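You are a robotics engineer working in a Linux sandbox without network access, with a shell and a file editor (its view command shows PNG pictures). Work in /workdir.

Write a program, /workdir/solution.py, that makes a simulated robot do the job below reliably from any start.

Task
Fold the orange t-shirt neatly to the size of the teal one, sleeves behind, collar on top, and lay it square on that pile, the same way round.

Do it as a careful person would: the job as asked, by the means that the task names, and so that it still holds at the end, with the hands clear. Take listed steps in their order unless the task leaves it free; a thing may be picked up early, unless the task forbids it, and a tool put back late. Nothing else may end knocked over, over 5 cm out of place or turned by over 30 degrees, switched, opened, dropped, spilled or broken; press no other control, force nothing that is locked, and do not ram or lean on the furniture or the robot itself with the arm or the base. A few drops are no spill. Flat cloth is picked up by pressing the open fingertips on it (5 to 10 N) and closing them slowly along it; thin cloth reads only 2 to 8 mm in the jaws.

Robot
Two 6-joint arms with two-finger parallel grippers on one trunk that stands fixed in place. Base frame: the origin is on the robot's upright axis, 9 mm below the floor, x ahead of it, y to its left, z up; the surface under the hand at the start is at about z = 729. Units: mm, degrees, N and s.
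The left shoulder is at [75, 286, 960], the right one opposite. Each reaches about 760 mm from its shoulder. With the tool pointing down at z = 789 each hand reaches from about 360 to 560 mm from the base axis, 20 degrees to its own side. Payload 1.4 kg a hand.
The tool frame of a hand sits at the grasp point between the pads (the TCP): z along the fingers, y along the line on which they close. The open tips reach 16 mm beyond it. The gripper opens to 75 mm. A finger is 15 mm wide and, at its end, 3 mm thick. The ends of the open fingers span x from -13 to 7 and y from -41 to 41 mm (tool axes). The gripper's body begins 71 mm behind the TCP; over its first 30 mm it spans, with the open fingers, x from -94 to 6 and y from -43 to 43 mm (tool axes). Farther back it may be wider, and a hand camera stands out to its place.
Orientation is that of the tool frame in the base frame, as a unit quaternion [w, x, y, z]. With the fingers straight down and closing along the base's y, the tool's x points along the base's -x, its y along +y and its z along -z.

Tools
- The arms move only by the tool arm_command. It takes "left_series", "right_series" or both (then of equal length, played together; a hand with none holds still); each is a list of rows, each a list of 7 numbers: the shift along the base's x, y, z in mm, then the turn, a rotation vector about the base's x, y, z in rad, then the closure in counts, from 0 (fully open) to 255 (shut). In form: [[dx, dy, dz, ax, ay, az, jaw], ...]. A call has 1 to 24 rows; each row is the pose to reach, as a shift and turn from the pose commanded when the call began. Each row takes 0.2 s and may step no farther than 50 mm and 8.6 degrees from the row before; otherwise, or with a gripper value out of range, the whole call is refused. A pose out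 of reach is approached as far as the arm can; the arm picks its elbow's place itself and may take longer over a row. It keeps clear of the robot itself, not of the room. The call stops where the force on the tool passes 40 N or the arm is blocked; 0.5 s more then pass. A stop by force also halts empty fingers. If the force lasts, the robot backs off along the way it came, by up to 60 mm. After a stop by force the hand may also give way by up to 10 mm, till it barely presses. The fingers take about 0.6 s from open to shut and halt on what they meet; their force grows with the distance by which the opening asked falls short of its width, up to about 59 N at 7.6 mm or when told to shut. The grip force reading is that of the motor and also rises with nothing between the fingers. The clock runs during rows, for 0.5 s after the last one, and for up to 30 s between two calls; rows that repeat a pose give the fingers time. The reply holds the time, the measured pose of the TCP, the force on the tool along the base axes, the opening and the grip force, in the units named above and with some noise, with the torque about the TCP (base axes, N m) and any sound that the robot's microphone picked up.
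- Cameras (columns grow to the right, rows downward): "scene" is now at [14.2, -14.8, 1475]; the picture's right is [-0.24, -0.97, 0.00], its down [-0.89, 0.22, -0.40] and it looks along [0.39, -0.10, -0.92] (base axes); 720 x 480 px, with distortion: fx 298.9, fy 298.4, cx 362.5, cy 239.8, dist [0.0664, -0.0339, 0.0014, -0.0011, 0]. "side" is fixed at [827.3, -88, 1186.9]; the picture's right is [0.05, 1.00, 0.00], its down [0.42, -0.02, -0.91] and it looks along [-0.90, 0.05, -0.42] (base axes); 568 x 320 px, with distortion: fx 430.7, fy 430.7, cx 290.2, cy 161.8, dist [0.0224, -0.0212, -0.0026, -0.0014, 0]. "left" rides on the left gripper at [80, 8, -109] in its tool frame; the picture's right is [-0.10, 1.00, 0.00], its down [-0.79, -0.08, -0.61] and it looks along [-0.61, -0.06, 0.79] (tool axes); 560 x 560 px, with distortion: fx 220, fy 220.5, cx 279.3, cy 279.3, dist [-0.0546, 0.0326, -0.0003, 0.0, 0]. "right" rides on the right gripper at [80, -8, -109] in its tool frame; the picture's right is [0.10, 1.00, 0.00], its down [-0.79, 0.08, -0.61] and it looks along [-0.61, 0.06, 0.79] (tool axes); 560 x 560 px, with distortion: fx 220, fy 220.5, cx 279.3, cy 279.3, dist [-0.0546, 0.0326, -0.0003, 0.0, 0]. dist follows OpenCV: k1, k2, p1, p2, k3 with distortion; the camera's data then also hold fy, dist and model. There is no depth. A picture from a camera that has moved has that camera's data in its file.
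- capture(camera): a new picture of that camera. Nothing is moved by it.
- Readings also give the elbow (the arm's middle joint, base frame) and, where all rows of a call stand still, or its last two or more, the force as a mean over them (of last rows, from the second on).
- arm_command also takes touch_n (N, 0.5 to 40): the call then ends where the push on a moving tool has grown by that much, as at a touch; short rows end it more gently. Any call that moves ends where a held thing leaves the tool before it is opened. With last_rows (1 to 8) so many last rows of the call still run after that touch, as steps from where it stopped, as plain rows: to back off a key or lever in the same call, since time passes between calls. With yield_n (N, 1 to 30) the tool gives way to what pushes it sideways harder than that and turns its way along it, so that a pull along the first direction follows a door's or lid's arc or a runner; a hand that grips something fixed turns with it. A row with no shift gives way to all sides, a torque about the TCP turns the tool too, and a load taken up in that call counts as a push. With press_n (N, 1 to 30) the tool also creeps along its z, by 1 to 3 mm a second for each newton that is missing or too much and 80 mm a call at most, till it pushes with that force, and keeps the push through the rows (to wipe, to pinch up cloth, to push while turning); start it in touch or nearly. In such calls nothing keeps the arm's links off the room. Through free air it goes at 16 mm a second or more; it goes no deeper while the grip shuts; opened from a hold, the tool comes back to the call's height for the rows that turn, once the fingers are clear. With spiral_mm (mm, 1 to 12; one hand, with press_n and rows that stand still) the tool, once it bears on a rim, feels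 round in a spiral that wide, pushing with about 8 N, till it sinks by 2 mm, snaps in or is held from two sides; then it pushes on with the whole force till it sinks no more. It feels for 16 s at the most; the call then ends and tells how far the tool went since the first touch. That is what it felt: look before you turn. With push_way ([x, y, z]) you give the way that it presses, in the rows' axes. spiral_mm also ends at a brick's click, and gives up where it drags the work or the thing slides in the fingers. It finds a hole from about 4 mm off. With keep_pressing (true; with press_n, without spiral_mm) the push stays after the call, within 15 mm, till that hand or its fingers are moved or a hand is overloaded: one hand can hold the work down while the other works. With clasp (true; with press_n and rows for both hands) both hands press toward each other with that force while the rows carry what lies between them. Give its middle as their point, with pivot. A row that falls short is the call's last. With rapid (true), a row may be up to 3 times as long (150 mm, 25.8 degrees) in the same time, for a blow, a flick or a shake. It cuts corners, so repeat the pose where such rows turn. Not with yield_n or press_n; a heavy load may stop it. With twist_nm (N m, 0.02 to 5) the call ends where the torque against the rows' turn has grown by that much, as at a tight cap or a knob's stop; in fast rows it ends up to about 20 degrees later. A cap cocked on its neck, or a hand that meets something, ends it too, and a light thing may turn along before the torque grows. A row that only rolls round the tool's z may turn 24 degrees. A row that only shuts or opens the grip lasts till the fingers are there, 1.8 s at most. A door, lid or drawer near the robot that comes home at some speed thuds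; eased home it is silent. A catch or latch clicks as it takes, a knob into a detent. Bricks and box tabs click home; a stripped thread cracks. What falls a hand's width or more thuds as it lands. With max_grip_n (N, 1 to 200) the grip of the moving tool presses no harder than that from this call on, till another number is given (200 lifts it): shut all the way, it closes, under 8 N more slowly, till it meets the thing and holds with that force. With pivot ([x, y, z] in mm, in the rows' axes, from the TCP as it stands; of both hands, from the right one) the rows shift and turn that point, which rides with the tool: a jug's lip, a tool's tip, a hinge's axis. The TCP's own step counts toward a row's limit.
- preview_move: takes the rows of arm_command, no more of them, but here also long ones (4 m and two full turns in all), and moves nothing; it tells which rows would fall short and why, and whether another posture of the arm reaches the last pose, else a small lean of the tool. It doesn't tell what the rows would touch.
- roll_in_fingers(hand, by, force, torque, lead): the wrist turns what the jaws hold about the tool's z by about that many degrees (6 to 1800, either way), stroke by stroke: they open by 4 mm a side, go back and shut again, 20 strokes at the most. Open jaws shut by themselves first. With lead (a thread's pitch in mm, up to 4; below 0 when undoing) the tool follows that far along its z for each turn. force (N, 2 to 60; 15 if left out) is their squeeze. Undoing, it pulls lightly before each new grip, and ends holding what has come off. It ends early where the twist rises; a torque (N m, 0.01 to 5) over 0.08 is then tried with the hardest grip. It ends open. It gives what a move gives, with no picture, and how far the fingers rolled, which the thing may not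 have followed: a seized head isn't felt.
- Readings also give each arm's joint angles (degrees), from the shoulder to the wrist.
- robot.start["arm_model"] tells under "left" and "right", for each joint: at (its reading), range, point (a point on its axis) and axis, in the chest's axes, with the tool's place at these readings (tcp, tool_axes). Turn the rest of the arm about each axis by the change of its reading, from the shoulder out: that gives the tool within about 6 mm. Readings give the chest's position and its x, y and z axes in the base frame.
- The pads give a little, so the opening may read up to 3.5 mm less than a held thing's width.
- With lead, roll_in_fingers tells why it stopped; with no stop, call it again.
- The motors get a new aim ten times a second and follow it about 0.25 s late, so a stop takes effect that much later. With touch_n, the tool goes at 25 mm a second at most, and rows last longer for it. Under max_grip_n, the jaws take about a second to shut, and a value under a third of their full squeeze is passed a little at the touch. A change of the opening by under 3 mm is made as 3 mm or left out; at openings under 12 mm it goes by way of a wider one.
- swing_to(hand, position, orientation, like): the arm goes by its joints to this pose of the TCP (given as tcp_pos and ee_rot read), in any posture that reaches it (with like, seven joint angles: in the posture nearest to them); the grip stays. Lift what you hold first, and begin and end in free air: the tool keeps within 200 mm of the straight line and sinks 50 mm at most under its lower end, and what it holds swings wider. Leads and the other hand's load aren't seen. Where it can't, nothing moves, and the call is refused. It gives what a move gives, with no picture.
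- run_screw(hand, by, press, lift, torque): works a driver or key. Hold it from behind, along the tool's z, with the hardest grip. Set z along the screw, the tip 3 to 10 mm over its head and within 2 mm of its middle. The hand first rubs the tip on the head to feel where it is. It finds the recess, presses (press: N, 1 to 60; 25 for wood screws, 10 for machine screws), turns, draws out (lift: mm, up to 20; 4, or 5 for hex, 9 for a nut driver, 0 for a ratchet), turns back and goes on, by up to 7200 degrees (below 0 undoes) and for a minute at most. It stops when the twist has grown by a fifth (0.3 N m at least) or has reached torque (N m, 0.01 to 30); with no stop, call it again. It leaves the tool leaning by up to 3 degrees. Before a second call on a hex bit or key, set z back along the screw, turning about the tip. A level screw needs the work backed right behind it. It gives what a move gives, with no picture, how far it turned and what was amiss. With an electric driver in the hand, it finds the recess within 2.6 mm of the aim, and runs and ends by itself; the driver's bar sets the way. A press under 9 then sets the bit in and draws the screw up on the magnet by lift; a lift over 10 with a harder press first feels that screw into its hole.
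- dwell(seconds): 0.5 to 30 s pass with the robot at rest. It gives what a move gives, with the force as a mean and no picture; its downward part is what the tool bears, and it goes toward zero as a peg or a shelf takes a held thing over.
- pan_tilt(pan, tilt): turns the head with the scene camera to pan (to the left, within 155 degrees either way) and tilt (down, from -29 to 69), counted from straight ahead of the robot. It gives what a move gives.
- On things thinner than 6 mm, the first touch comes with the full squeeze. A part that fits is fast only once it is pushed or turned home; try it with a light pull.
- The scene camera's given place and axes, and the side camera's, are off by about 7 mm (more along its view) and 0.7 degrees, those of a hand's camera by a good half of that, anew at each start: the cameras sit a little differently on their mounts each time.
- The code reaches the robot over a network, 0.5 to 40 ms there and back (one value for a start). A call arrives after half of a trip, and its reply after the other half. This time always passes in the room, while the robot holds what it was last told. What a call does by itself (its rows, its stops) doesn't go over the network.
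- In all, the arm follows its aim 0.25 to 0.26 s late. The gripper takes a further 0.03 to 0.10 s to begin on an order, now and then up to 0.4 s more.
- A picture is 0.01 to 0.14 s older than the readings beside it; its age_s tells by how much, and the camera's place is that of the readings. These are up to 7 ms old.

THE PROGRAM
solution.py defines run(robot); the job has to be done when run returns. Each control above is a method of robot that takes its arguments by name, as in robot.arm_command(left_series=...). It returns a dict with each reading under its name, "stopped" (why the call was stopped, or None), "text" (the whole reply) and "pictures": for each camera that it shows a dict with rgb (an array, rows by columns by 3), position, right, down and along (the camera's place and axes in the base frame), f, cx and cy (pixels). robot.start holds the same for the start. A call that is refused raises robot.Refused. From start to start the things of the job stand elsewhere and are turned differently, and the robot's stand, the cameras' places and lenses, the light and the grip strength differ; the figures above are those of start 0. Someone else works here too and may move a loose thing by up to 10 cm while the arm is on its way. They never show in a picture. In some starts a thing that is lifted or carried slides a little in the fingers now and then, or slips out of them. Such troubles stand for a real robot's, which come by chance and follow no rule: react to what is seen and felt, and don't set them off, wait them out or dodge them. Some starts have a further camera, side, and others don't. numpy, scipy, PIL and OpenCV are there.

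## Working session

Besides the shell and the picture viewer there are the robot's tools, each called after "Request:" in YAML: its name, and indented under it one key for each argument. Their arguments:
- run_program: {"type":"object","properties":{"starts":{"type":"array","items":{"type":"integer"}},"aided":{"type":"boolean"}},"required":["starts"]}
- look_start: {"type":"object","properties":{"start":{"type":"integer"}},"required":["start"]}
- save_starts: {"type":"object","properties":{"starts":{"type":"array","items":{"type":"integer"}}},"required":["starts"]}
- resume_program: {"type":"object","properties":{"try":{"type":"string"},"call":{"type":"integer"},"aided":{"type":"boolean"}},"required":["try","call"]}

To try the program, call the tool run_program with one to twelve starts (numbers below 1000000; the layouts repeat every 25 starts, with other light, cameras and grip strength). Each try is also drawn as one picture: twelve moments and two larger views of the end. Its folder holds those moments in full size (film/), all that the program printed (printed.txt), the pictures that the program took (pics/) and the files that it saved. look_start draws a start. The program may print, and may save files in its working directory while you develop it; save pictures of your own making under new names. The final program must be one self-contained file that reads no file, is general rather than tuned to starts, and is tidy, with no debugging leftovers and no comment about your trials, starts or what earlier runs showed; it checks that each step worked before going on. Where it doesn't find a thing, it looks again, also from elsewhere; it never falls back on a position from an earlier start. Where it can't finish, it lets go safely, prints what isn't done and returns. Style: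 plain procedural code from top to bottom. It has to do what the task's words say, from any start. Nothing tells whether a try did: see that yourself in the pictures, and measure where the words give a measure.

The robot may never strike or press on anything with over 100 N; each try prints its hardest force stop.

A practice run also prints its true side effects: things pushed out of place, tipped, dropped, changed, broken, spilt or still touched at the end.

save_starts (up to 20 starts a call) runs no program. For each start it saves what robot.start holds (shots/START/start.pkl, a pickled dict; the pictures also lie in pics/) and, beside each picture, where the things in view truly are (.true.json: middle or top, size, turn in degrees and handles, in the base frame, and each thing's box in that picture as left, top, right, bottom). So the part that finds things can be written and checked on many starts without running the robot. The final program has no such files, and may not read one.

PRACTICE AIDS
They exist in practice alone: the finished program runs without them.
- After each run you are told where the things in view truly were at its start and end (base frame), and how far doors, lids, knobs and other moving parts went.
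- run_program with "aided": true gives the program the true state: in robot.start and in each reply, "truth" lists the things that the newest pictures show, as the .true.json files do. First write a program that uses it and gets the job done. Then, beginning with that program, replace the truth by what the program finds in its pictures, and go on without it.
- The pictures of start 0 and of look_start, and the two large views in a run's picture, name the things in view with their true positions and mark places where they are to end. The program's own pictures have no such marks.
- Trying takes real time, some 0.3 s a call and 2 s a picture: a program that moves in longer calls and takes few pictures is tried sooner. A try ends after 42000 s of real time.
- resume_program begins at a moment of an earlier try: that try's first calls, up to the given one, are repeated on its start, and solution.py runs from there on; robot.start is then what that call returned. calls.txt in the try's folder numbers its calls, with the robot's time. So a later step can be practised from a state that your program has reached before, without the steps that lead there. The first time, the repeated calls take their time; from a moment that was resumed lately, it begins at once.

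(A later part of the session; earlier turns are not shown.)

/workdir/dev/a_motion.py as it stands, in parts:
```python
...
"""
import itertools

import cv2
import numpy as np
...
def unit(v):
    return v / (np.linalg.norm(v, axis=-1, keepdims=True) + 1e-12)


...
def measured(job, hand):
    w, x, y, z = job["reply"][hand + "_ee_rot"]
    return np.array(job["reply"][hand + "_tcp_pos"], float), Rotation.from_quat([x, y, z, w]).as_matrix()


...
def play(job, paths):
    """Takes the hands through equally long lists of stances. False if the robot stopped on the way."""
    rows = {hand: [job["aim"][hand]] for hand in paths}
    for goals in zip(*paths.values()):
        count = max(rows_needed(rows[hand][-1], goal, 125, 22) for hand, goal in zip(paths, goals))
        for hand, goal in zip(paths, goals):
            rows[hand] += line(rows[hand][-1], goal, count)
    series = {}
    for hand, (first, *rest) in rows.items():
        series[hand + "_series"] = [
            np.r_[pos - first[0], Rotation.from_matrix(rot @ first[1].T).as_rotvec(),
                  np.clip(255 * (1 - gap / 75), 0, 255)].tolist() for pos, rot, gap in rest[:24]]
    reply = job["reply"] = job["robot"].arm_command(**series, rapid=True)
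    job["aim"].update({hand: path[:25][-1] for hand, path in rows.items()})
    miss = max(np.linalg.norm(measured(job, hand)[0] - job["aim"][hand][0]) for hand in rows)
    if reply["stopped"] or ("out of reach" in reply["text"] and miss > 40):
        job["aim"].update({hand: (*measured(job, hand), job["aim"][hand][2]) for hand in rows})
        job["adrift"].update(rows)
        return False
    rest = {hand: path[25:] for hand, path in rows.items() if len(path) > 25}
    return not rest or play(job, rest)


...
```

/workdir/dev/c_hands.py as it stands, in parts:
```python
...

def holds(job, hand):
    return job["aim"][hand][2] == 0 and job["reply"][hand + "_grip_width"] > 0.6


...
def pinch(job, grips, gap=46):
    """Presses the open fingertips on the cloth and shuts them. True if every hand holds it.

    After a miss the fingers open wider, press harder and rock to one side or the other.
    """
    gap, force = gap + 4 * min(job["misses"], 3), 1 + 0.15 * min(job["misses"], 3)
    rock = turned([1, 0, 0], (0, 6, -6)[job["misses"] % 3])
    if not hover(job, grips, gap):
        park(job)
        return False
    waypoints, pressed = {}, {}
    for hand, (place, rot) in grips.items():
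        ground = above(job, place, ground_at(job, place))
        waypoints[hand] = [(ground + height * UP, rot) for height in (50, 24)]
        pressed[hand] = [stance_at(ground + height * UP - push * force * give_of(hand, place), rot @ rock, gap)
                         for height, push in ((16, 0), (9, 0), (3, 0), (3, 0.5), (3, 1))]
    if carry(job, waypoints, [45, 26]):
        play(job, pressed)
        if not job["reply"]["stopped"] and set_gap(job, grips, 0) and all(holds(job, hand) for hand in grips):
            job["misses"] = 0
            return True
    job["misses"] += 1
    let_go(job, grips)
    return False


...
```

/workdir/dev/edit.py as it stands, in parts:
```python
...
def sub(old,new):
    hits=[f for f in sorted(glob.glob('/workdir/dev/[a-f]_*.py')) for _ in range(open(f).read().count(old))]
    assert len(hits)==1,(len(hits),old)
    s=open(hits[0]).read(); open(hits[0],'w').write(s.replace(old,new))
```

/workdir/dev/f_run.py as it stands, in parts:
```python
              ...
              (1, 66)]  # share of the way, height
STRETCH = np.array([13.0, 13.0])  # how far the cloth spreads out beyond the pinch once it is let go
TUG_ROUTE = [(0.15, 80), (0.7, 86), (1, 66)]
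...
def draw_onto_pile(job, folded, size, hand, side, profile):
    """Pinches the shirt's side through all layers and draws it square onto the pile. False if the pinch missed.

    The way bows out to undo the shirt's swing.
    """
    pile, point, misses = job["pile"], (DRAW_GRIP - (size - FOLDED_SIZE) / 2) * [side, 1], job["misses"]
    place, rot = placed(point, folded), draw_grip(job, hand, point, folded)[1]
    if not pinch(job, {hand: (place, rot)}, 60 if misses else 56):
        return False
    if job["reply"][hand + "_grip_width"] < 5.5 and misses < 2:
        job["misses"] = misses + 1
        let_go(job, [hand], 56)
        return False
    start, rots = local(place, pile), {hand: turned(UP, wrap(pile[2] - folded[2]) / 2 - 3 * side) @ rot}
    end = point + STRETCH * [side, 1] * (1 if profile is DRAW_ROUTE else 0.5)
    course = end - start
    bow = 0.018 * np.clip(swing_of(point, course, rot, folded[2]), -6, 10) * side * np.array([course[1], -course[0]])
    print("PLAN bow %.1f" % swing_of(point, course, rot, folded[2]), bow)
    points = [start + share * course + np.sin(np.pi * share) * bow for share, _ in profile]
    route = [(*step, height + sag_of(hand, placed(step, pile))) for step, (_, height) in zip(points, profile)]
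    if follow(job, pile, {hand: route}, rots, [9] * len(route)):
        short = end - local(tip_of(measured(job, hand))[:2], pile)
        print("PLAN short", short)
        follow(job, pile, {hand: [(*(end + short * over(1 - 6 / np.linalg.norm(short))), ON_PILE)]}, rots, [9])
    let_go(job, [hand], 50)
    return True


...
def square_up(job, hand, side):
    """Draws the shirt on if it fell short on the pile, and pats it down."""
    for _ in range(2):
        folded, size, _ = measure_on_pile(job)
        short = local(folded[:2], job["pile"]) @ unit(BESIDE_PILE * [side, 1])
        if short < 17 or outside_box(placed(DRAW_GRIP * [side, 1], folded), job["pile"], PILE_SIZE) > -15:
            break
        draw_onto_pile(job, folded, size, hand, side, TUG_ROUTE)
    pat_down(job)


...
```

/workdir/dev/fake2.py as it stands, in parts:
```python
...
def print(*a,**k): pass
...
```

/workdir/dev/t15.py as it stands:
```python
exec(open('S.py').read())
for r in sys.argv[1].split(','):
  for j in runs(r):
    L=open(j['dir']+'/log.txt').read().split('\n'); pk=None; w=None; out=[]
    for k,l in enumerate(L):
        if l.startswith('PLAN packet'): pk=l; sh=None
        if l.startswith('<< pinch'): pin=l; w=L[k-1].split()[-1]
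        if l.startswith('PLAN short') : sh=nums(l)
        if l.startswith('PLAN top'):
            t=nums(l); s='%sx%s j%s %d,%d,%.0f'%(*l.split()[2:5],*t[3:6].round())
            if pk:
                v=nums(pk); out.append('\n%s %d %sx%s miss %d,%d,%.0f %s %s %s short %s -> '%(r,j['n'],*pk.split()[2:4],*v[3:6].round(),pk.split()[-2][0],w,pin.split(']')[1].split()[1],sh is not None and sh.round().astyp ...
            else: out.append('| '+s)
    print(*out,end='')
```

```bash
cd /workdir/dev && ls; ls ../runs | tail -15; cat build.sh; cat dbg.py; cat x_res.py; cat lg.sh; cat edit.py
```

```text
S.py
a_motion.py
b_vision.py
bak
build.sh
c_hands.py
common.py
d_steps.py
dbg.py
e_fold.py
edit.py
eye.py
f2.sh
f_run.py
fake.py
fake2.py
fake3.py
g1.py
g2.py
h1.py
hang_outlines.pkl
kin.py
l1.py
last.sh
lay.py
layouts.pkl
lg.sh
ly.py
mkres.py
ms.py
old
p1.py
p2.py
pa.py
pe.py
pl.py
pm.py
pv.py
quiet.py
raw.py
row.py
s1.py
seq.py
show.py
sm2.py
smoke.py
st.py
steps.py
sum.py
t1.py
t10.py
t11.py
t12.py
t13.py
t14.py
t15.py
t16.py
t17.py
t18.py
t19.py
t2.py
t20.py
t21.py
t22.py
t23.py
t3.py
t4.py
t5.py
t6.py
t7.py
t8.py
t9.py
to.sh
tr.py
tv.py
tv.sh
two.sh
v1.py
v10.py
v11.py
v12.py
v2.py
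v3.py
v4.py
v5.py
v6.py
v7.py
v8.py
v9.py
ws.py
x_fling.py
x_full.py
x_guard.py
x_h4.py
x_head.py
x_job.py
x_k.py
x_p.py
x_p2.py
x_p3.py
x_p4.py
x_res.py
x_survey.py
x_t.py
x_v.py
x_y.py
075_start445
075_start446
075_start449
076_start454
076_start455
076_start457
076_start459
076_start464
076_start465
076_start466
076_start468
076_start469
076_start470
076_start471
076_start472
#!/bin/bash
cd /workdir/dev; cat [a-f]_*.py "$@" dbg.py > ../solution.py; python3 -c "import sys; sys.path.insert(0,'/workdir'); sys.dont_write_bytecode=True; import solution"

import time as _time
class _Spy:
    def __init__(s,r): s.r=r; s.start=r.start; s.Refused=r.Refused; s.truth={t['name']:t for t in r.start.get('truth') or []}; s.n=0
    def __getattr__(s,name):
        def call(**k):
            t=_time.time(); s.n+=1; r=getattr(s.r,name)(**k)
            for x in r.get('truth') or []:
                o=s.truth.get(x['name']); s.truth[x['name']]=x
                if o and 'folded' in x['name'] and np.linalg.norm(np.subtract(o['centre'],x['centre']))>3: print('PILE MOVED',x['name'],o['centre'],x['centre'],o['yaw'],x['yaw'])
            if name=='capture':
                o=s.truth.get('orange t-shirt'); print('#%d capture'%s.n,k['camera'],(o['own_corners'],o['neck'],o['lies_open'],o['top_z']) if o else '')
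            elif 'left_tcp_pos' in r:
                hs=[h for h in HANDS if h+'_series' in k or k.get('hand')==h]
                extra=[l[:230] for l in r['text'].split('\n') if not l.startswith(('left_','right_','chest','head','clock','left joints','right joints','stops so far'))]
                print('#%d t%.1f %s n%d'%(s.n,r['clock'],name[:5],len(k.get(hs[0]+'_series',[])) if hs else 0),*['| %s %s F%s w%.1f'%(h[0],np.round(r[h+'_tcp_pos']).astype(int),np.round(r[h+'_wrist_force']).astype(int),r[h+'_grip_width']) for h in hs],*(['!!']+extra if extra else []))
            return r
        return call
def _wrap(name,show):
    f=globals()[name]
    def g(*a,**k):
        if show is None: print('>>',name)
        r=f(*a,**k)
        if show: print('<<',name,show(a,r))
        return r
    globals()[name]=g
for _n in ['take_off_pile','draw_nearer','set_down','lay_open','lay_side','fold_first_side','fold_second_side','fold_in_half','slide','draw_onto_pile','pat_down','push_home','make_room']:
    if _n in globals(): _wrap(_n,None)
_wrap('pinch',lambda a,r:' '.join(['%s %s yaw%.0f lean%.0f'%(h[0],p.round(),heading(R[:,1])-90,np.degrees(np.arcsin(-R[2,0]))) for h,(p,R) in a[1].items()]+[str(r)]))
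_wrap('lift_taut',lambda a,r:r and round(r))
_wrap('lower_grips',lambda a,r:'HEM' if r[1] else 'low%d'%len(r[0]) if r[0] else 'None'); _wrap('corner_grips',lambda a,r:bool(r)); _wrap('fold_and_stack',lambda a,r:r)
_wrap('survey',lambda a,r:'\nSURVEY %s %s %s %s'%tuple(a[0][k] for k in('table_z','pile','table','camera_fix')))
_wrap('lay_collar',lambda a,r:r)
_wrap('lies_neatly',lambda a,r:(a[0].get('_cu')!=a[0]['_att'] and closeup(a[0],a[0]['pile'],'T','left' if a[0]['pile'][1]>0 else 'right'),a[0].update(_cu=a[0]['_att']),r)[2])
_wrap('square_up',lambda a,r:a[0].update(_att=a[0]['reply']['clock']))
_run=run
def run(robot):
    import sys, traceback
    np.set_printoptions(precision=2,suppress=True,linewidth=200)
    out=sys.stdout; sys.stdout=open('log.txt','w',buffering=1)
    try: _run(_Spy(robot))
    except Exception:
        traceback.print_exc(file=sys.stdout); print(traceback.format_exc()[-200:],file=out)
    finally: sys.stdout.close(); sys.stdout=out

def resume(robot):
    job = {"robot": robot, "reply": robot.start, "adrift": set(HANDS), "head": (0,60), "keepers": [], "misses": 0, "plans": None, "down": None}
    job.update({k:np.array(v) if isinstance(v,list) else v for k,v in SAVED.items()})
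    job["aim"] = {hand: (*measured(job, hand), 0 if robot.start[hand+'_grip_width']<15 else 32) for hand in HANDS}
    print('None', job["table_z"], job["pile"], job["table"], job["camera_fix"])
    return job

def snap(job,*cams):
    for c in cams:
        try: job['robot'].capture(camera=c)
        except job['robot'].Refused: pass

def closeup(job,pose,name,hand='right',height=PILE_HEIGHT+15):
    target=above(job,pose[:2],height); best=[]
    for up,off in itertools.product((290,250,220),(0,40,80)):
        eye=target+up*UP+at(off*unit(np.array([430,BASE[hand][1]])-pose[:2]),0)
        pos=eye-GRIP_ROTS@np.array([80,SIDE[hand]*8,-109.])
        c=strain(job,hand,pos+GRIP_ROTS@TIP,GRIP_ROTS)+abs(GRIP_LEANS+25)+abs(250-up)/6+off/3+.1*abs(wrap(GRIP_YAWS-heading(pose[:2]-BASE[hand][:2])))+5*over(GRIP_LEANS,-5)
        best.append((c.min(),pos[c.argmin()],GRIP_ROTS[c.argmin()]))
    best=cheapest(best)
    travel(job,{hand:(best[1],best[2],75)}); snap(job,hand); print('CLOSE',name,pose,height); park(job)
    print('TRUTH',{k:{a:b for a,b in t.items() if a not in('name','box')} for k,t in job['robot'].truth.items() if 'shirt' in k})

def seq(job,*n,cams=('scene',)):
    for c in cams: snap(job,c); print('SEQ',*n)

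#!/bin/bash
# lg.sh RUN START FROM TO
awk -v a=$3 -v b=$4 '/^#[0-9]/{n=substr($1,2)+0} n>=a&&n<=b' /workdir/runs/$1_start$2/log.txt | grep -v -E "capture|swing|MOVED folded blue" | sed -E 's/([0-9]{2})\.[0-9]+/\1/g; s/ +/ /g; s/out of reach, approached as far as the arm can//; s/arm_c //' | cut -c1-${5:-230}
import re,glob
def replace_def(name,new):
    """replace a top-level function in whichever part holds it"""
    for f in sorted(glob.glob('/workdir/dev/[a-f]_*.py')):
        s=open(f).read(); m=re.search(r'^def %s\(.*?(?=^\S|\Z)'%name,s,re.S|re.M)
        if m:
            new=new.strip('\n'); tail='\n\n\n' if m.end()<len(s) else '\n'
            open(f,'w').write(s[:m.start()]+(new+tail if new else '')+s[m.end():]); return
    raise KeyError(name)
def sub(old,new):
    hits=[f for f in sorted(glob.glob('/workdir/dev/[a-f]_*.py')) for _ in range(open(f).read().count(old))]
    assert len(hits)==1,(len(hits),old)
    s=open(hits[0]).read(); open(hits[0],'w').write(s.replace(old,new))
```

```bash
cd /workdir/dev && python3 sum.py 076 2>&1 | tail -40; cat t23.py; cat kin.py
```

```text
454 t336.1 make_room sp 413 HEM 257 (20 w99 m0.79) S1@67 side side S2@97 H4@109 sl sl sl sl T@140 UNNEAT push_home BAD:pile Not done: the t-shirt does not lie neatly on the pile.
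455 t491.8 make_room sp 401 HEM 282 (24 w93 m0.80) S1@65 side side S2@95 H4@107 BAD:half sp 426 low1 328 low1 435 HEM 278 (36 w106 m0.30) S1@160 side side S2@190 H4@202 sl sl sl T@228 NEAT push_home NEAT
457 t327.3 make_room sp 409 HEM 261 (18 w107 m0.74) S1@64 side !reach79 side S2@94 H4@106 sl sl sl T@132 NEAT push_home NEAT
459 t408.1 make_room sp 406 HEM 291 (13 w100 m0.79) S1@67 side HEM 333 low1 481 HEM 303 (137 w102 m0.23) (131 w88 m0.15) !reach139 sp 486 low2 380 HEM 270 (23 w99 m0.77) S1@185 side !reach200 side !reach211 set_down low1 422 Not done: the t-shirt is not folded.
464 t313.8 make_room sp 403 HEM 286 (29 w95 m0.83) S1@67 side side S2@97 H4@109 sl sl T@130 T@138 NEAT push_home NEAT
465 t303.7 make_room sp 399 !reach56 HEM 277 (22 w100 m0.87) S1@68 side side S2@98 H4@110 sl sl T@131 UNNEAT push_home BAD:pile Not done: the t-shirt does not lie neatly on the pile.
466 t410.5 make_room sl PM40:141 PM41:56 sp 409 !reach61 HEM 278 (18 w100 m0.81) S1@73 side side S2@103 H4@115 sl sl sl PM138:137 PM139:11 sl sl T@151 NEAT push_home PM179:117 PM180:31 NEAT
468 t567.9 make_room sp 405 HEM 276 (22 w101 m0.82) S1@64 side !reach79 side S2@94 H4@106 sl !reach108 !reach117 BAD:half sp 288 low1 376 low1 441 low1 434 HEM 286 (28 w104 m0.79) S1@190 side !reach205 side S2@220 H4@232 sl sl T@254 NEAT push_home NEAT
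469 t431.8 make_room draw_nearer low1 298 low1 302 low1 473 HEM 284 (79 w75 m0.23) (75 w75 m0.27) S1@106 side sp 479 low1 432 PM151:7 PM152:8 HEM 281 (77 w76 m0.18) (64 w80 m0.20) S1@170 side PM182:18 low2 479 sp 353 PM219:3 Not done: the t-shirt is not folded.
470 t412.9 make_room sl PM40:144 PM41:67 sl PM45:48 PM46:4 sp 413 HEM 278 (19 w101 m0.80) S1@78 side side S2@108 H4@120 sl sl sl PM143:149 PM144:56 sl T@151 UNNEAT push_home PM179:130 PM180:55 BAD:pile Not done: the t-shirt does not lie neatly on the pile.
471 t368.5 make_room sp 444 HEM 280 (32 w97 m0.82) S1@68 side !reach83 side S2@98 H4@110 sl sl !reach124 miss !reach134 miss !reach147 sl T@156 NEAT push_home NEAT
472 t349.8 make_room sp 403 HEM 271 (21 w103 m0.84) S1@67 side side S2@97 H4@109 sl !stopped in row 1 (left hand): 119 miss sl sl sl T@150 NEAT push_home NEAT
exec(open('kin.py').read())
def show(job,calls,hand,ev=1):
    for e in job['robot'].log[calls]:
        if hand in e:
            J=joints_for(hand,*e[hand]); room=room_between(arm_balls('left',*e['left']),arm_balls('right',*e['right'])) if len(e)==2 else 0*J[:,0]
            _print(*['%s r%d'%(j.round().astype(int),r) for j,r in list(zip(J,room))[::-ev][::-1]],sep=' '); 
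j=next(runs('076_start459')); job=mkjob(j)
grips={'right':(np.array([457.,-233]),tool_rot(-45)),'left':(np.array([483.,141]),tool_rot(-90))}
pinch(job,grips,42); job['robot'].log.clear()
pose=plan_lays(job)[1][('right','left'),'right'][1]; _print(pose)
lay_side(job,grips,('right','left'),1,pose); show(job,slice(1,4),'right')
j=next(runs('076_start468')); job=mkjob(j); strip=np.r_[placed([0,210],[570.,146,71.5]),71.5]
goal,marks=plan_half_fold(job,strip); slide(job,marks,np.array([between(strip, goal, share, STRIP_MIDDLE) for share in np.linspace(0, 1, 8)])); _print(468); show(job,slice(0,1),'right')
"""kinematic robot for dry runs"""
exec(open('S.py').read())
_print=print
def print(*a,**k): pass
def ylb(R): y,p,b=Rotation.from_matrix(R@tool_rot(0).T).as_euler('ZYX',degrees=True); return np.round([y,-p,b]).astype(int)
class K:
    def __init__(r,show=0): r.p={h:(*pose_for(h,[SIDE[h]*62,0,100,70,0,0]),32) for h in HANDS}; r.show=show; r.log=[]
    def rep(r):
        d={'text':'','stopped':None,'clock':0}
        for h,(p,Rm,g) in r.p.items():
            x,y,z,w=Rotation.from_matrix(Rm).as_quat(); d.update({h+'_tcp_pos':p,h+'_ee_rot':[w,x,y,z],h+'_grip_width':max(g,7)})
        return d
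    def arm_command(r,rapid=False,**k):
        e={}
        for h in HANDS:
            if h+'_series' in k:
                rows=np.array(k[h+'_series']); p,Rm,g=r.p[h]; Rs=Rotation.from_rotvec(rows[:,3:6]).as_matrix()@Rm; e[h]=(p+rows[:,:3],Rs)
                r.p[h]=(p+rows[-1,:3],Rs[-1],75*(1-rows[-1,6]/255))
                if r.show: _print(h[0],*['%s%s'%((p+rows[i,:3]).astype(int),ylb(Rs[i])) for i in range(len(rows))[::-r.show][::-1]])
        r.log.append(e); return r.rep()
def mkjob(j,show=0):
    r=K(show); return dict({k:j[k] for k in('pile','table','table_z')},robot=r,reply=r.rep(),aim=dict(r.p),adrift=set(),misses=0,plans=None,home=j['pile'],down=None,keepers=[])
```

```bash
cd /workdir/dev && grep -n "reach" ../runs/076_start*/log.txt | sed 's/..\/runs\/076_start//' | cut -c1-520
```

```text
457/log.txt:100:#79 t131.1 arm_c n1 | l [674 176 748] F[ 6 -1 -2] w34.0 | r [ 561 -167  753] F[-2  0  2] w34.4 !! right hand out of reach, approached as far as the arm can: row 1 (row 1: the arm can't take that pose from this posture; short by 0.0 mm and 3.0 degrees)
459/log.txt:188:#139 t228.3 arm_c n1 | l [701  69 751] F[-2  1  1] w40.3 | r [ 579 -181  759] F[ 0  1 -1] w39.9 !! right hand out of reach, approached as far as the arm can: row 1 (row 1: the arm can't take that pose from this posture; short by 0.0 mm and 3.0 degrees)
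459/log.txt:279:#200 t341.6 arm_c n1 | l [678 162 755] F[ 4 -1  0] w34.3 | r [ 631 -199  757] F[-2  0  1] w34.0 !! right hand out of reach, approached as far as the arm can: row 1 (row 1: the arm can't take that pose from this posture; short by 0.0 mm and 4.0 degrees)
459/log.txt:295:#211 t365.2 arm_c n12 | l [566 158 832] F[-3  1  0] w3.3 | r [ 565 -218  866] F[-3 -1 -1] w3.6 !! right hand out of reach, approached as far as the arm can: row 7 (row 7: the arm can't take that pose from this posture; short by 51.0 mm and 6.0 degrees)
465/log.txt:66:#56 t74.1 arm_c n1 | l [616  43 743] F[-4  1  0] w39.4 | r [ 650 -335  736] F[-1  1  2] w40.1 !! left hand out of reach, approached as far as the arm can: row 1 (row 1: the arm is stretched; short by 0.0 mm and 3.0 degrees)
466/log.txt:77:#61 t108.3 arm_c n1 | l [674 456 758] F[-5  0  2] w40.0 | r [560  77 762] F[3 2 1] w40.3 !! right hand out of reach, approached as far as the arm can: row 1 (row 1: the arm can't take that pose from this posture; short by 0.0 mm and 3.0 degrees)
468/log.txt:100:#79 t126.1 arm_c n1 | l [687 298 758] F[0 0 0] w34.2 | r [544 -39 757] F[0 0 0] w33.4 !! right hand out of reach, approached as far as the arm can: row 1 (row 1: the arm can't take that pose from this posture; short by 0.0 mm and 3.0 degrees)
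468/log.txt:142:#108 t193.1 arm_c n12 | l [610 267 877] F[-7  0 -1] w75.0 | r [529  13 878] F[-4 -2  2] w75.0 !! right hand out of reach, approached as far as the arm can: row 12 (row 12: the arm can't take that pose from this posture; short by 25.0 mm and 1.0 degrees)
468/log.txt:153:#117 t225.1 arm_c n21 | l [528  26 848] F[-4  2 -1] w4.0 | r [ 501 -114  865] F[-13  -2  -2] w2.9 !! right hand out of reach, approached as far as the arm can: row 15 (row 15: joint 4 at its end (1 is at the shoulder); short by 10.0 mm and 0.0 degrees)
468/log.txt:281:#205 t386.3 arm_c n1 | l [685 294 757] F[0 0 1] w34.0 | r [547 -37 760] F[1 2 0] w33.6 !! right hand out of reach, approached as far as the arm can: row 1 (row 1: the arm can't take that pose from this posture; short by 0.0 mm and 3.0 degrees)
471/log.txt:104:#83 t127.5 arm_c n1 | l [694 322 751] F[ 2 -1  1] w34.2 | r [549  -9 757] F[ 0  1 -1] w33.8 !! right hand out of reach, approached as far as the arm can: row 1 (row 1: the arm can't take that pose from this posture; short by 0.0 mm and 5.0 degrees)
471/log.txt:161:#124 t236.0 arm_c n5 | l [438 386 750] F[1 0 2] w43.6 | r [342 302 762] F[-2 -5  3] w43.9 !! right hand out of reach, approached as far as the arm can: row 2 (row 2: the arm is stretched; short by 6.0 mm and 1.0 degrees)
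471/log.txt:173:#134 t255.7 arm_c n5 | l [432 385 750] F[ 0 -1  2] w48.0 | r [335 299 760] F[ 0 -4  5] w48.0 !! right hand out of reach, approached as far as the arm can: row 2 (row 2: the arm is stretched; short by 6.0 mm and 2.0 degrees)
471/log.txt:189:#147 t285.0 arm_c n1 | l [691  82 765] F[ 0 -1  0] w24.3 | r [611   5 775] F[-1  0 -1] w23.8 !! right hand out of reach, approached as far as the arm can: row 1 (row 1: the arm can't take that pose from this posture; short by 0.0 mm and 4.0 degrees)
```

```bash
cd /workdir/dev && ./lg.sh 076 468 104 121 300; echo; ./lg.sh 076 471 108 150 260
```

```text
#104 t182 n1 | l [652 222 783] F[ 0 0 -2] w24 | r [483 -49 790] F[ 0 0 -2] w23
#105 t183 n4 | l [651 222 915] F[ 4 -1 0] w24 | r [483 -50 910] F[0 0 0] w23
#106 t186 n11 | l [187 540 996] F[0 1 0] w24 | r [ 187 -542 994] F[2 0 0] w23
>> fold_in_half
PLAN strip 178 438 [570 146 71] [172 176 177 177 174 170 168 166 162]
>> slide
#108 t193 n12 | l [610 267 877] F[-7 0 -1] w75 | r [529 13 878] F[-4 -2 2] w75 !! right hand : row 12 (row 12: the arm can't take that pose from this posture; short by 25 mm and 1.0 degrees)
#109 t200 n24 | l [419 173 747] F[3 0 2] w74 | r [569 -48 752] F[-2 1 4] w75
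#110 t205 n24 | l [301 18 859] F[ 0 1 -2] w75 | r [555 -42 864] F[6 2 0] w75
#111 t208 n10 | l [189 543 997] F[ 1 2 -1] w75 | r [ 197 -564 1000] F[ 2 -4 3] w75
PLAN strip 183 445 [418 -10 162] [170 176 174 172 170 171 168 165 161]
#113 t212 n11 | l [266 111 871] F[-2 0 0] w43 | r [234 -38 880] F[ 1 -1 1] w43
#114 t213 n3 | l [266 110 762] F[-2 -1 2] w43 | r [236 -36 771] F[-1 -1 3] w43
#115 t214 n5 | l [266 110 746] F[-2 3 19] w44 | r [235 -31 749] F[-1 -2 10] w43
#116 t220 n1 | l [278 100 746] F[-2 2 12] w4.0 | r [238 -28 749] F[-1 -1 6] w2.9
<< pinch l [262. 103.] yaw-110 lean25 r [227. -11.] yaw-60 lean-16 True
#117 t225 n21 | l [528 26 848] F[-4 2 -1] w4.0 | r [ 501 -114 865] F[-13 -2 -2] w2.9 !! right hand : row 15 (row 15: joint 4 at its end (1 is at the shoulder); short by 10 mm and 0.0 degrees)
#118 t226 n1 | l [530 25 854] F[-5 1 -1] w24 | r [ 506 -114 865] F[ 2 1 -1] w23
#119 t227 n4 | l [530 41 904] F[ 6 -2 1] w24 | r [ 490 -126 919] F[-4 0 -2] w23
#120 t230 n10 | l [ 191 540 1002] F[1 0 0] w24 | r [ 175 -543 994] F[ 3 -3 3] w23

#108 t189 n1 | l [650 250 789] F[-1 1 0] w23 | r [478 -19 784] F[ 1 1 -2] w24
#109 t190 n4 | l [642 251 894] F[-5 1 -2] w23 | r [479 -19 904] F[-1 -2 0] w24
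#110 t193 n11 | l [188 542 995] F[2 4 2] w23 | r [ 189 -540 996] F[ 0 -1 0] w24
>> fold_in_half
PLAN strip 176 433 [570 173 70] [169 174 173 173 172 170 166 159 149]
>> slide
#112 t199 n12 | l [608 293 874] F[0 0 0] w74 | r [516 61 871] F[1 2 0] w74
#113 t206 n24 | l [421 320 744] F[ 3 -1 1] w74 | r [578 117 758] F[-7 -5 5] w74
#114 t208 n10 | l [410 318 861] F[-2 1 -2] w74 | r [572 114 863] F[6 4 0] w74
#115 t211 n12 | l [187 541 996] F[2 3 2] w74 | r [ 189 -541 996] F[ 4 -4 3] w74
PLAN strip 182 435 [490 219 125] [172 178 176 173 170 172 168 163 156]
>> slide
#117 t218 n12 | l [414 324 873] F[-2 -1 0] w74 | r [552 113 870] F[-6 -5 -1] w74
#118 t225 n24 | l [427 302 751] F[-2 0 -2] w74 | r [593 102 758] F[ 8 6 -2] w74
#119 t226 n3 | l [430 300 860] F[-1 1 -3] w74 | r [588 96 857] F[-1 1 0] w74
#120 t229 n12 | l [190 542 995] F[2 2 2] w74 | r [ 189 -541 995] F[ 2 -3 2] w74
PLAN strip 180 438 [514 207 132] [172 177 175 174 171 171 170 165 160 ]
#122 t233 n14 | l [427 390 869] F[-2 -1 0] w43 | r [329 297 867] F[ -5 -11 0] w43
#123 t235 n4 | l [436 385 765] F[-2 0 1] w43 | r [340 301 767] F[0 1 1] w43
#124 t236 n5 | l [438 386 750] F[1 0 2] w43 | r [342 302 762] F[-2 -5 3] w43 !! right hand : row 2 (row 2: the arm is stretched; short by 6.0 mm and 1.0 degrees)
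#125 t241 n1 | l [437 386 749] F[0 0 0] w0.0 | r [344 303 762] F[-1 0 3] w5.0
#126 t242 n1 | l [437 386 749] F[0 0 2] w40 | r [344 301 762] F[ 0 -1 2] w40
#127 t244 n5 | l [435 389 896] F[-1 1 -3] w40 | r [321 278 877] F[2 3 0] w40
#128 t247 n13 | l [186 537 991] F[1 2 2] w40 | r [ 185 -550 979] F[ 2 -5 1] w40
<< pinch l [435. 384.] yaw40 lean-15 r [346. 303.] yaw45 lean45 False
PLAN strip 181 440 [510 208 132 ] [178 178 178 174 170 171 168 164 158 ]
#132 t253 n14 | l [421 390 870] F[-5 -4 0] w48 | r [324 293 866] F[ -5 -11 0] w48
#133 t254 n4 | l [431 384 764] F[-6 -2 2] w48 | r [334 295 762] F[-1 1 -1] w48
#134 t255 n5 | l [432 385 750] F[ 0 -1 2] w48 | r [335 299 760] F[ 0 -4 5] w48 !! right hand : row 2 (row 2: the arm is stretched; short by 6.0 mm and 2.0 degrees)
#135 t257 n1 | l [432 385 747] F[0 0 0] w0.0 | r [338 300 761] F[1 0 2] w4.6
#136 t258 n1 | l [431 385 748] F[-2 -2 2] w40 | r [338 298 760] F[ 1 -1 3] w39
#137 t260 n5 | l [429 392 894] F[-1 -1 -2] w40 | r [317 275 877] F[ 2 7 -1] w39
#138 t263 n13 | l [186 537 992] F[2 2 1] w40 | r [ 186 -547 980] F[ 1 -2 0] w39
<< pinch l [431. 383.] yaw45 lean-15 r [343. 301.] yaw45 lean45 False
PLAN strip 182 432 [506 207 132. ] [177 177 178 175 173 174 170 165 157]
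#142 t268 n13 | l [426 387 873] F[-1 0 1] w52 | r [331 284 869] F[ -6 -10 -1] w51
#143 t270 n3 | l [432 384 766] F[-4 0 2] w52 | r [343 285 765] F[ -4 -11 2] w51
#144 t271 n5 | l [432 380 742] F[3 2 9] w51 | r [353 299 758] F[2 6 7] w51
#145 t277 n1 | l [431 376 742] F[-1 -1 6] w4.5 | r [358 297 757] F[ 0 -2 9] w6.1
<< pinch l [431. 381.] yaw40 lean-15 r [351. 291.] yaw60 lean38 True
#146 t283 n22 | l [694 82 766] F[ 6 -1 0] w4.3 | r [608 4 776] F[-8 -3 2] w5.0
#147 t285 n1 | l [691 82 765] F[ 0 -1 0] w24 | r [611 5 775] F[-1 0 -1] w23 !! right hand : row 1 (row 1: the arm can't take that pose from this posture; short by 0.0 mm and 4.0 degrees)
#148 t287 n7 | l [721 47 777] F[ 5 -1 -3] w24 | r [630 -42 778] F[ 5 1 -4] w23
#149 t288 n1 | l [721 47 777] F[ 4 0 -2] w24 | r [630 -42 777] F[ 2 0 -2] w23
#150 t289 n4 | l [697 56 889] F[-2 0 -3] w24 | r [625 -65 887] F[-5 1 -1] w23
```

```bash
cd /workdir/runs && grep -h "out of reach" 0[4-7]*/log.txt | sed -E 's/.*!! //' | sed -E 's/[0-9]+(\.[0-9]+)?/N/g' | sort | uniq -c | sort -rn | cut -c1-420 | head -20; echo; grep -H "out of reach" 0[67]*/log.txt | grep -v " n1 " | sed -E 's/\/log.txt//; s/out of reach, approached as far as the arm can//g; s/F\[[^]]*\]//g; s/ +/ /g' | cut -c1-260 | tail -50
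```

```text
     41 right hand out of reach, approached as far as the arm can: row N (row N: the arm can't take that pose from this posture; short by N mm and N degrees)
     17 left hand out of reach, approached as far as the arm can: row N (row N: the arm can't take that pose from this posture; short by N mm and N degrees)
      9 right hand out of reach, approached as far as the arm can: row N (row N: the arm is stretched; short by N mm and N degrees)
      8 left hand out of reach, approached as far as the arm can: row N (row N: joint N at its end (N is at the shoulder); short by N mm and N degrees)
      6 right hand out of reach, approached as far as the arm can: row N (row N: the arm would meet the robot's body; short by N mm and N degrees)
      5 right hand out of reach, approached as far as the arm can: row N (row N: the arm would meet the other arm; short by N mm and N degrees)
      5 right hand out of reach, approached as far as the arm can: row N (row N: joint N at its end (N is at the shoulder); short by N mm and N degrees)
      4 left hand out of reach, approached as far as the arm can: row N (row N: the arm is stretched; short by N mm and N degrees)
      3 left hand out of reach, approached as far as the arm can: row N (row N: the arm would meet the other arm; short by N mm and N degrees)

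064_start383:#168 t333.9 arm_c n19 | r [ 209 -445 777] w74.5 !! right hand : row 11 (row 11: the arm would meet the robot's body; short by 4.0 mm and 0.0 degrees)
064_start383:#175 t345.2 arm_c n24 | r [ 225 -454 777] w74.5 !! right hand : row 16 (row 16: the arm would meet the robot's body; short by 6.0 mm and 0.0 degrees)
064_start383:#177 t346.7 arm_c n5 | r [ 220 -450 782] w74.7 !! right hand : row 1 (row 1: the arm would meet the robot's body; short by 13.0 mm and 0.0 degrees)
070_start412:#72 t121.0 arm_c n6 | l [ 675 165 1221] w3.3 | r [ 672 -126 1215] w3.6 !! right hand : row 6 (row 6: the arm is stretched; short by 10.0 mm and 0.0 degrees)
070_start412:#124 t250.2 arm_c n5 | l [252 141 749] w43.8 | r [222 7 755] w44.1 !! right hand : row 2 (row 2: the arm would meet the robot's body; short by 9.0 mm and 1.0 degrees)
070_start412:#177 t385.6 arm_c n24 | r [566 -98 828] w75.0 !! right hand : row 3 (row 3: joint 4 at its end (1 is at the shoulder); short by 19.0 mm and 2.0 degrees)
070_start416:#79 t115.7 arm_c n9 | l [431 -6 878] w3.7 | r [ 618 -148 889] w3.5 !! right hand : row 5 (row 5: the arm would meet the other arm; short by 12.0 mm and 7.0 degrees)
070_start416:#161 t277.3 arm_c n3 | l [425 -36 838] w43.0 !! left hand : row 1 (row 1: the arm would meet the other arm; short by 12.0 mm and 0.0 degrees)
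070_start416:#182 t317.9 arm_c n3 | l [370 442 794] w45.5 | r [536 138 815] w45.8 !! right hand : row 2 (row 2: the arm is stretched; short by 31.0 mm and 4.0 degrees)
075_start438:#48 t64.6 arm_c n5 | l [556 91 746] w50.0 | r [457 -79 742] w50.2 !! left hand : row 1 (row 1: the arm can't take that pose from this posture; short by 4.0 mm and 3.0 degrees)
075_start444:#170 t325.8 arm_c n5 | l [632 360 802] w45.9 | r [442 44 749] w45.6 !! left hand : row 1 (row 1: the arm can't take that pose from this posture; short by 4.0 mm and 3.0 degrees)
075_start444:#180 t340.6 arm_c n5 | l [625 357 747] w50.1 | r [446 42 757] w49.8 !! right hand : row 1 (row 1: the arm can't take that pose from this posture; short by 4.0 mm and 3.0 degrees)
075_start446:#111 t199.8 arm_c n13 | l [578 343 900] w75.0 | r [545 -22 889] w74.7 !! right hand : row 12 (row 12: the arm can't take that pose from this posture; short by 11.0 mm and 1.0 degrees)
076_start459:#211 t365.2 arm_c n12 | l [566 158 832] w3.3 | r [ 565 -218 866] w3.6 !! right hand : row 7 (row 7: the arm can't take that pose from this posture; short by 51.0 mm and 6.0 degrees)
076_start468:#108 t193.1 arm_c n12 | l [610 267 877] w75.0 | r [529 13 878] w75.0 !! right hand : row 12 (row 12: the arm can't take that pose from this posture; short by 25.0 mm and 1.0 degrees)
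076_start468:#117 t225.1 arm_c n21 | l [528 26 848] w4.0 | r [ 501 -114 865] w2.9 !! right hand : row 15 (row 15: joint 4 at its end (1 is at the shoulder); short by 10.0 mm and 0.0 degrees)
076_start471:#124 t236.0 arm_c n5 | l [438 386 750] w43.6 | r [342 302 762] w43.9 !! right hand : row 2 (row 2: the arm is stretched; short by 6.0 mm and 1.0 degrees)
076_start471:#134 t255.7 arm_c n5 | l [432 385 750] w48.0 | r [335 299 760] w48.0 !! right hand : row 2 (row 2: the arm is stretched; short by 6.0 mm and 2.0 degrees)
```

```bash
cd /workdir/dev && cat > t24.py <<'E'
import re,glob,numpy as np,sys
B={'l':(60,300),'r':(60,-300)}
rows=[]
for f in sorted(sum([glob.glob('../runs/%s_*/log.txt'%r) for r in sys.argv[1:]],[])):
    L=open(f).read().split('\n'); stage=''
    for i,l in enumerate(L):
        if l.startswith('>> ') and l[3:] in('fold_in_half','fold_first_side','fold_second_side','draw_onto_pile','lay_open','make_room'): stage=l[3:]
        if 'arm_c n5 ' in l and i+1<len(L) and 'arm_c n1 ' in L[i+1]:
            a=re.findall(r'\| ([lr]) \[([^\]]*)\] F\[([^\]]*)\] w([\d.]+)',l); b=re.findall(r'\| ([lr]) \[([^\]]*)\] F\[([^\]]*)\] w([\d.]+)',L[i+1])
            if len(a)!=len(b): continue
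            for x,y in zip(a,b):
                if float(x[3])<38: continue
                p=np.array(x[1].split(),float); F=np.array(x[2].split(),float); G=np.array(y[2].split(),float)
                rows.append((stage,np.hypot(*(p[:2]-B[x[0]])),F[2],np.linalg.norm(G),float(y[3]),f[8:20],'stopped' in L[i+1]))
for st in ('fold_in_half',None):
    print(st)
    for lo in range(220,700,40):
        r=[x for x in rows if lo<=x[1]<lo+40 and (x[0]==st if st else x[0] not in('fold_in_half','draw_onto_pile'))]
        if r: print(lo,len(r),'F',np.percentile([x[2] for x in r],[0,10,50,90,100]).round(),'after',np.percentile([x[3] for x in r],[50,100]).round(),'miss',sum(x[4]<1.2 for x in r),'stop',sum(x[6] for x in r))
print(sorted(x[4] for x in rows if 0.1<x[4]<2.4))
E
python3 t24.py 064 070 075 076; ./lg.sh 076 472 115 120
```

```text
fold_in_half
220 20 F [ 2.  4.  6. 10. 22.] after [ 5. 14.] miss 0 stop 1
260 15 F [ 5.  5. 11. 19. 30.] after [ 7. 12.] miss 0 stop 1
300 16 F [ 1.  6. 11. 26. 28.] after [ 7. 16.] miss 0 stop 1
340 13 F [ 1.  3. 14. 22. 24.] after [ 9. 14.] miss 1 stop 0
380 14 F [ 2.  3.  8. 22. 24.] after [ 6. 13.] miss 2 stop 1
420 3 F [10. 10. 11. 18. 20.] after [ 9. 13.] miss 0 stop 0
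460 5 F [14. 14. 17. 20. 21.] after [10. 12.] miss 0 stop 0
500 9 F [10. 12. 14. 16. 16.] after [10. 12.] miss 0 stop 0
540 3 F [10. 10. 11. 12. 12.] after [10. 10.] miss 0 stop 0
580 3 F [ 8.  8.  9. 12. 13.] after [ 7. 10.] miss 0 stop 0
620 7 F [ 5.  5.  7.  9. 10.] after [7. 8.] miss 0 stop 0
660 4 F [3. 4. 7. 7. 7.] after [7. 9.] miss 0 stop 0
None
220 2 F [7. 7. 8. 8. 8.] after [9. 9.] miss 0 stop 0
260 16 F [ 2.  7. 11. 14. 17.] after [10. 12.] miss 0 stop 0
300 32 F [ 3.  6.  7.  9. 10.] after [ 6. 10.] miss 0 stop 0
340 92 F [ 4.  7.  8. 10. 13.] after [ 7. 12.] miss 0 stop 0
380 74 F [ 5.  7.  8. 10. 12.] after [ 7. 10.] miss 0 stop 0
420 124 F [ 1.  7.  8. 10. 15.] after [ 8. 10.] miss 0 stop 0
460 70 F [ 6.  7.  8. 10. 11.] after [ 8. 10.] miss 0 stop 0
500 76 F [ 0.  7.  9. 10. 12.] after [ 8. 11.] miss 1 stop 0
540 72 F [-2.  6.  8. 10. 12.] after [ 8. 10.] miss 4 stop 0
580 40 F [ 6.  7.  8. 10. 12.] after [ 8. 11.] miss 3 stop 0
620 7 F [ 4.  5.  7. 11. 15.] after [ 7. 17.] miss 0 stop 0
660 2 F [5. 5. 6. 6. 6.] after [5. 5.] miss 0 stop 0
[0.7, 0.9, 1.4, 1.5, 1.7, 1.7, 1.7, 1.8, 1.8, 1.8, 1.8, 1.9, 1.9, 1.9, 1.9, 1.9, 1.9, 1.9, 1.9, 1.9, 1.9, 1.9, 1.9, 2.0, 2.0, 2.0, 2.0, 2.0, 2.0, 2.0, 2.0, 2.1, 2.1, 2.1, 2.1, 2.1, 2.1, 2.1, 2.1, 2.2, 2.2, 2.2, 2.2, 2.2, 2.2, 2.2, 2.2, 2.2, 2.2, 2.2, 2.2, 2.2, 2.2, 2.2, 2.2, 2.2, 2.2, 2.3, 2.3, 2.3, 2.3, 2.3, 2.3, 2.3, 2.3, 2.3, 2.3, 2.3, 2.3, 2.3, 2.3, 2.3, 2.3, 2.3, 2.3, 2.3, 2.3, 2.3]
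PLAN strip 177 432 [ 438 -63 -166] [171 174 172 172 171 166 162 154 142]
#116 t218 n11 | l [240 -39 872] F[ 1 -1 0] w44 | r [ 275 -167 869] F[-1 0 1] w44
#117 t219 n3 | l [245 -38 760] F[-2 2 2] w44 | r [ 275 -166 758] F[-3 0 3] w44
#118 t221 n5 | l [244 -40 744] F[-2 5 22] w44 | r [ 274 -167 744] F[ 0 -7 18] w44
#119 t222 n1 | l [249 -48 748] F[0 3 4] w7.0 | r [ 269 -166 746] F[ 2 -1 0] w14 !! stopped in row 1 (left hand): the force on the tool passed its limit at 40 N (the readings are from after the stop); the commanded pose is now the 
#120 t224 n1 | l [251 -51 750] F[0 0 0] w39 | r [ 271 -166 746] F[1 0 1] w40
```

```bash
cd /workdir/dev && cat > /tmp/e.py <<'E'
exec(open('edit.py').read())
sub("import itertools\n","import itertools\nimport re\n")
sub('''    job["aim"].update({hand: path[:25][-1] for hand, path in rows.items()})
    miss = max(np.linalg.norm(measured(job, hand)[0] - job["aim"][hand][0]) for hand in rows)
    if reply["stopped"] or ("out of reach" in reply["text"] and miss > 40):
        job["aim"].update({hand: (*measured(job, hand), job["aim"][hand][2]) for hand in rows})
        job["adrift"].update(rows)
        return False
    rest = {hand: path[25:] for hand, path in rows.items() if len(path) > 25}
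''','''    # A call ends at a row that falls short. If that is by little, the path goes on from there.
    shortfalls = re.findall(r"(left|right) hand out of reach.*?row (\\d+).*?short by ([\\d.]+) mm", reply["text"])
    played = 1 + min([24] + [int(row) for _, row, _ in shortfalls])
    job["aim"].update({hand: path[:played][-1] for hand, path in rows.items()})
    for hand, _, short in shortfalls:
        pos, rot, gap = job["aim"][hand]
        job["aim"][hand] = pos + float(short) * unit(measured(job, hand)[0] - pos), rot, gap
        job["adrift"].add(hand)
    if reply["stopped"] or any(float(short) > 70 for _, _, short in shortfalls):
        job["aim"].update({hand: (*measured(job, hand), job["aim"][hand][2]) for hand in rows})
        job["adrift"].update(rows)
        return False
    rest = {hand: path[played:] for hand, path in rows.items() if len(path) > played}
''')
sub('''def holds(job, hand):
    return job["aim"][hand][2] == 0 and job["reply"][hand + "_grip_width"] > 0.6''','''def holds(job, hand, thickness=0.6):
    return job["aim"][hand][2] == 0 and job["reply"][hand + "_grip_width"] > thickness''')
sub("and all(holds(job, hand) for hand in grips):\n            job","and all(holds(job, hand, 1.2) for hand in grips):\n            job")
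sub('if job["reply"][hand + "_grip_width"] < 5.5 and misses < 2:','if not holds(job, hand, 5.5) and misses < 2:')
sub("STRETCH = np.array([13.0, 13.0])","STRETCH = np.array([8.0, 8.0])")
sub("if short < 17 or","if short < 14 or")
E
python3 /tmp/e.py; grep -n "stopped" ../runs/076_start468/calls.txt | head -3; sed -n 108,109p ../runs/076_start468/calls.txt | cut -c1-300; python3 t15.py 075 076 | tail -40; cat t8.py; ./lg.sh 076 469 30 48
```

```text
108 193.1 s arm_command
109 200.4 s arm_command

075 427 194x217 miss 5,-4,-0 r w8.2 lean0 short [-4 -4] -> 187x217 j4 -11,9,1 | 188x227 j4 -9,-3,1 | 188x227 j4 -9,-3,0
075 429 189x217 miss 0,0,5 r w8.3 lean25 short [-3 -3] -> 191x212 j6 6,-9,13 | 190x223 j7 7,-16,8 
075 429 178x223 miss -2,-1,3 r w8.0 lean24 short [-3 -3] -> 190x211 j5 3,-11,10 | 190x221 j5 4,-15,6 | 190x221 j5 4,-15,6
075 434 194x229 miss -6,2,1 r w8.4 lean-0 short [-4 -3] -> 201x219 j6 2,1,6 | 204x228 j4 -1,-9,5 | 205x227 j3 -5,-3,8 
075 434 204x222 miss 4,6,-1 r w8.4 lean-0 short [-3 -3] -> 209x218 j4 -7,13,-5 | 211x227 j4 -12,6,-6 | 210x223 j5 -9,6,-4
075 435 184x229 miss 11,-1,2 r w6.0 lean0 short [-1 -5] -> 189x224 j4 2,0,10 | 189x231 j5 -4,-9,6 | 189x231 j5 -6,-9,6
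075 437 186x226 miss 6,18,3 l w5.5 lean39 short [-3 -2] -> 188x220 j11 8,-1,0 | 190x225 j12 4,-10,1 | 190x225 j12 4,-10,1
075 438 187x232 miss 6,2,3 r w6.5 lean-10 short [-3 -5] -> 180x224 j12 -9,14,3 | 182x233 j9 -11,3,1 | 183x218 j8 -11,9,-2
075 441 194x225 miss 1,4,2 r w6.2 lean39 short [-5 -3] -> 211x219 j4 6,-5,8 | 210x225 j4 6,-12,8 
075 441 180x228 miss -3,6,0 r w6.7 lean46 short [-5 -2] -> 197x222 j8 9,-2,10 | 196x230 j8 5,-14,9 | 198x227 j11 5,-7,12
075 442 190x220 miss 9,4,-2 r w7.2 lean0 short [-6 -2] -> 190x218 j4 -6,11,1 | 191x224 j3 -3,6,5 | 191x224 j3 -8,5,6
075 445 192x222 miss 0,-1,2 r w5.6 lean32 short [-2 -4] -> 205x222 j4 12,-4,16 | 205x227 j4 11,-14,13 
075 445 193x222 miss 0,0,-5 r w6.2 lean35 short [-4 -4] -> 205x217 j5 13,0,12 | 205x225 j5 11,-4,11 | 204x221 j9 13,-5,11
075 446 181x230 miss -4,5,1 r w6.3 lean25 short [-2 -4] -> 183x230 j9 3,-16,4 | 185x234 j9 4,-18,4
075 449 182x218 miss 8,3,-2 r w7.3 lean-0 short [-2 -3] -> 186x212 j3 -3,0,6 | 186x220 j3 -4,-9,4 | 186x221 j3 -7,-6,3exec(open('kin.py').read())
L=pickle.load(open('layouts.pkl','rb'))
top=[(0,-12),(29,-9),(47,0),(62,-15)]; FULL=top+[(140,-40),(252,-93),(198,-177),(150,-172),(151,-428)]; NARROW=top+[(90,-23),(84,-428)]
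def shape(a,b): return np.vstack([a,np.array(b)[::-1]*[-1,1]])
ims=[]; see_shirt=lambda job,h=0:(L[n].get('heap',np.array([[900,900.]])),None); see_pile=lambda job:(job['pile'],None); look=lambda j:0; find_covered_pile=lambda j,p:j['pile']
def print(*a):
    if a[0] in('PLAN pile','PLAN push'): _print('  ',*a)
for n in eval(sys.argv[1]):
    _print(n); job=mkjob(L[n]); make_room(job); a,b=plan_lays(job); tot,hands,keeper,pose=choose_collar_lay(job,HANDS)
    c,order,p,_=choose_side_lay(job,hands,keeper,FRONT); side=1 if order[0]==keeper else -1; neck=np.r_[placed([-side*230,90],p),p[2]-side*95]
    goal=plan_half_fold(job,neck)[0]; berth,h,s=plan_draw(job)
    ims.append(draw_layout(job,'%d %s%s %.0f %s %.0f %s %d %.0f'%(n,'ta'[hands!=HANDS],keeper[0],a[hands,keeper][0],'ta'[order!=HANDS],c,h,s,local(berth[:2],job['home'])[1]),[(see_shirt(job)[0],(120,120,120)),(placed(FOLDED_SHAPE,job['home']),(0,0,0)),(placed(FOLDED_SHAPE,berth),(0,0,255)),(placed(shape(FULL[:8],FULL[:8]),pose),(255,0,255)),(placed(shape(*[FULL,NARROW][::side]),neck),(255,120,0)),(placed(shape(NARROW,NARROW),goal),(0,150,0)),(placed(FOLDED_SHAPE,shifted(berth,BESIDE_PILE*[s,1])),(255,0,0))],4))
    slide_pile(job,berth,(25,25,10)); push_home(job)
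save('m.png',montage(ims,4))
#30 t33 n3 | l [488 106 804] F[3 0 2] w74 | r [ 486 -107 803] F[-4 -1 1] w74
#32 t33 n2 | l [483 109 864] F[ 0 0 -2] w74 | r [ 479 -110 865] F[-1 -1 -2] w74
#33 t35 n6 | l [308 131 871] F[ 5 -3 0] w74 | r [ 309 -132 872] F[4 2 1] w74
#35 t36 n3 | l [309 131 801] F[0 0 2] w74 | r [ 310 -131 801] F[0 0 2] w74
#37 t37 n2 | l [305 132 868] F[ 0 1 -3] w74 | r [ 305 -134 870] F[-2 -2 -2] w74
#38 t40 n9 | l [185 538 993] F[ 1 0 -2] w74 | r [ 187 -538 993] F[ 1 -2 0] w74
<< survey 
SURVEY 714 [714 158 33] [542 362 47. ] [-5.8 0.15 4.24 0.09 0.3 -0.67]
>> make_room
STEP
<< lower_grips None
<< corner_grips False
>> draw_nearer
#42 t60 n7 | l [350 342 866] F[-2 0 1] w45
#43 t61 n3 | l [351 341 755] F[1 0 1] w45
#44 t62 n5 | l [354 342 738] F[ 0 -1 13] w45
#45 t68 n1 | l [365 347 738] F[ 0 0 10] w5.9
<< pinch l [349. 338.] yaw-65 lean0 True
#46 t74 n24 | l [ 395 213 1033] F[-3 1 -2] w5.6
#47 t76 n8 | l [280 417 769] F[-1 -1 1] w5.6
<< fold_and_stack the t-shirt is not folded
STEP
<< lower_grips low1
```

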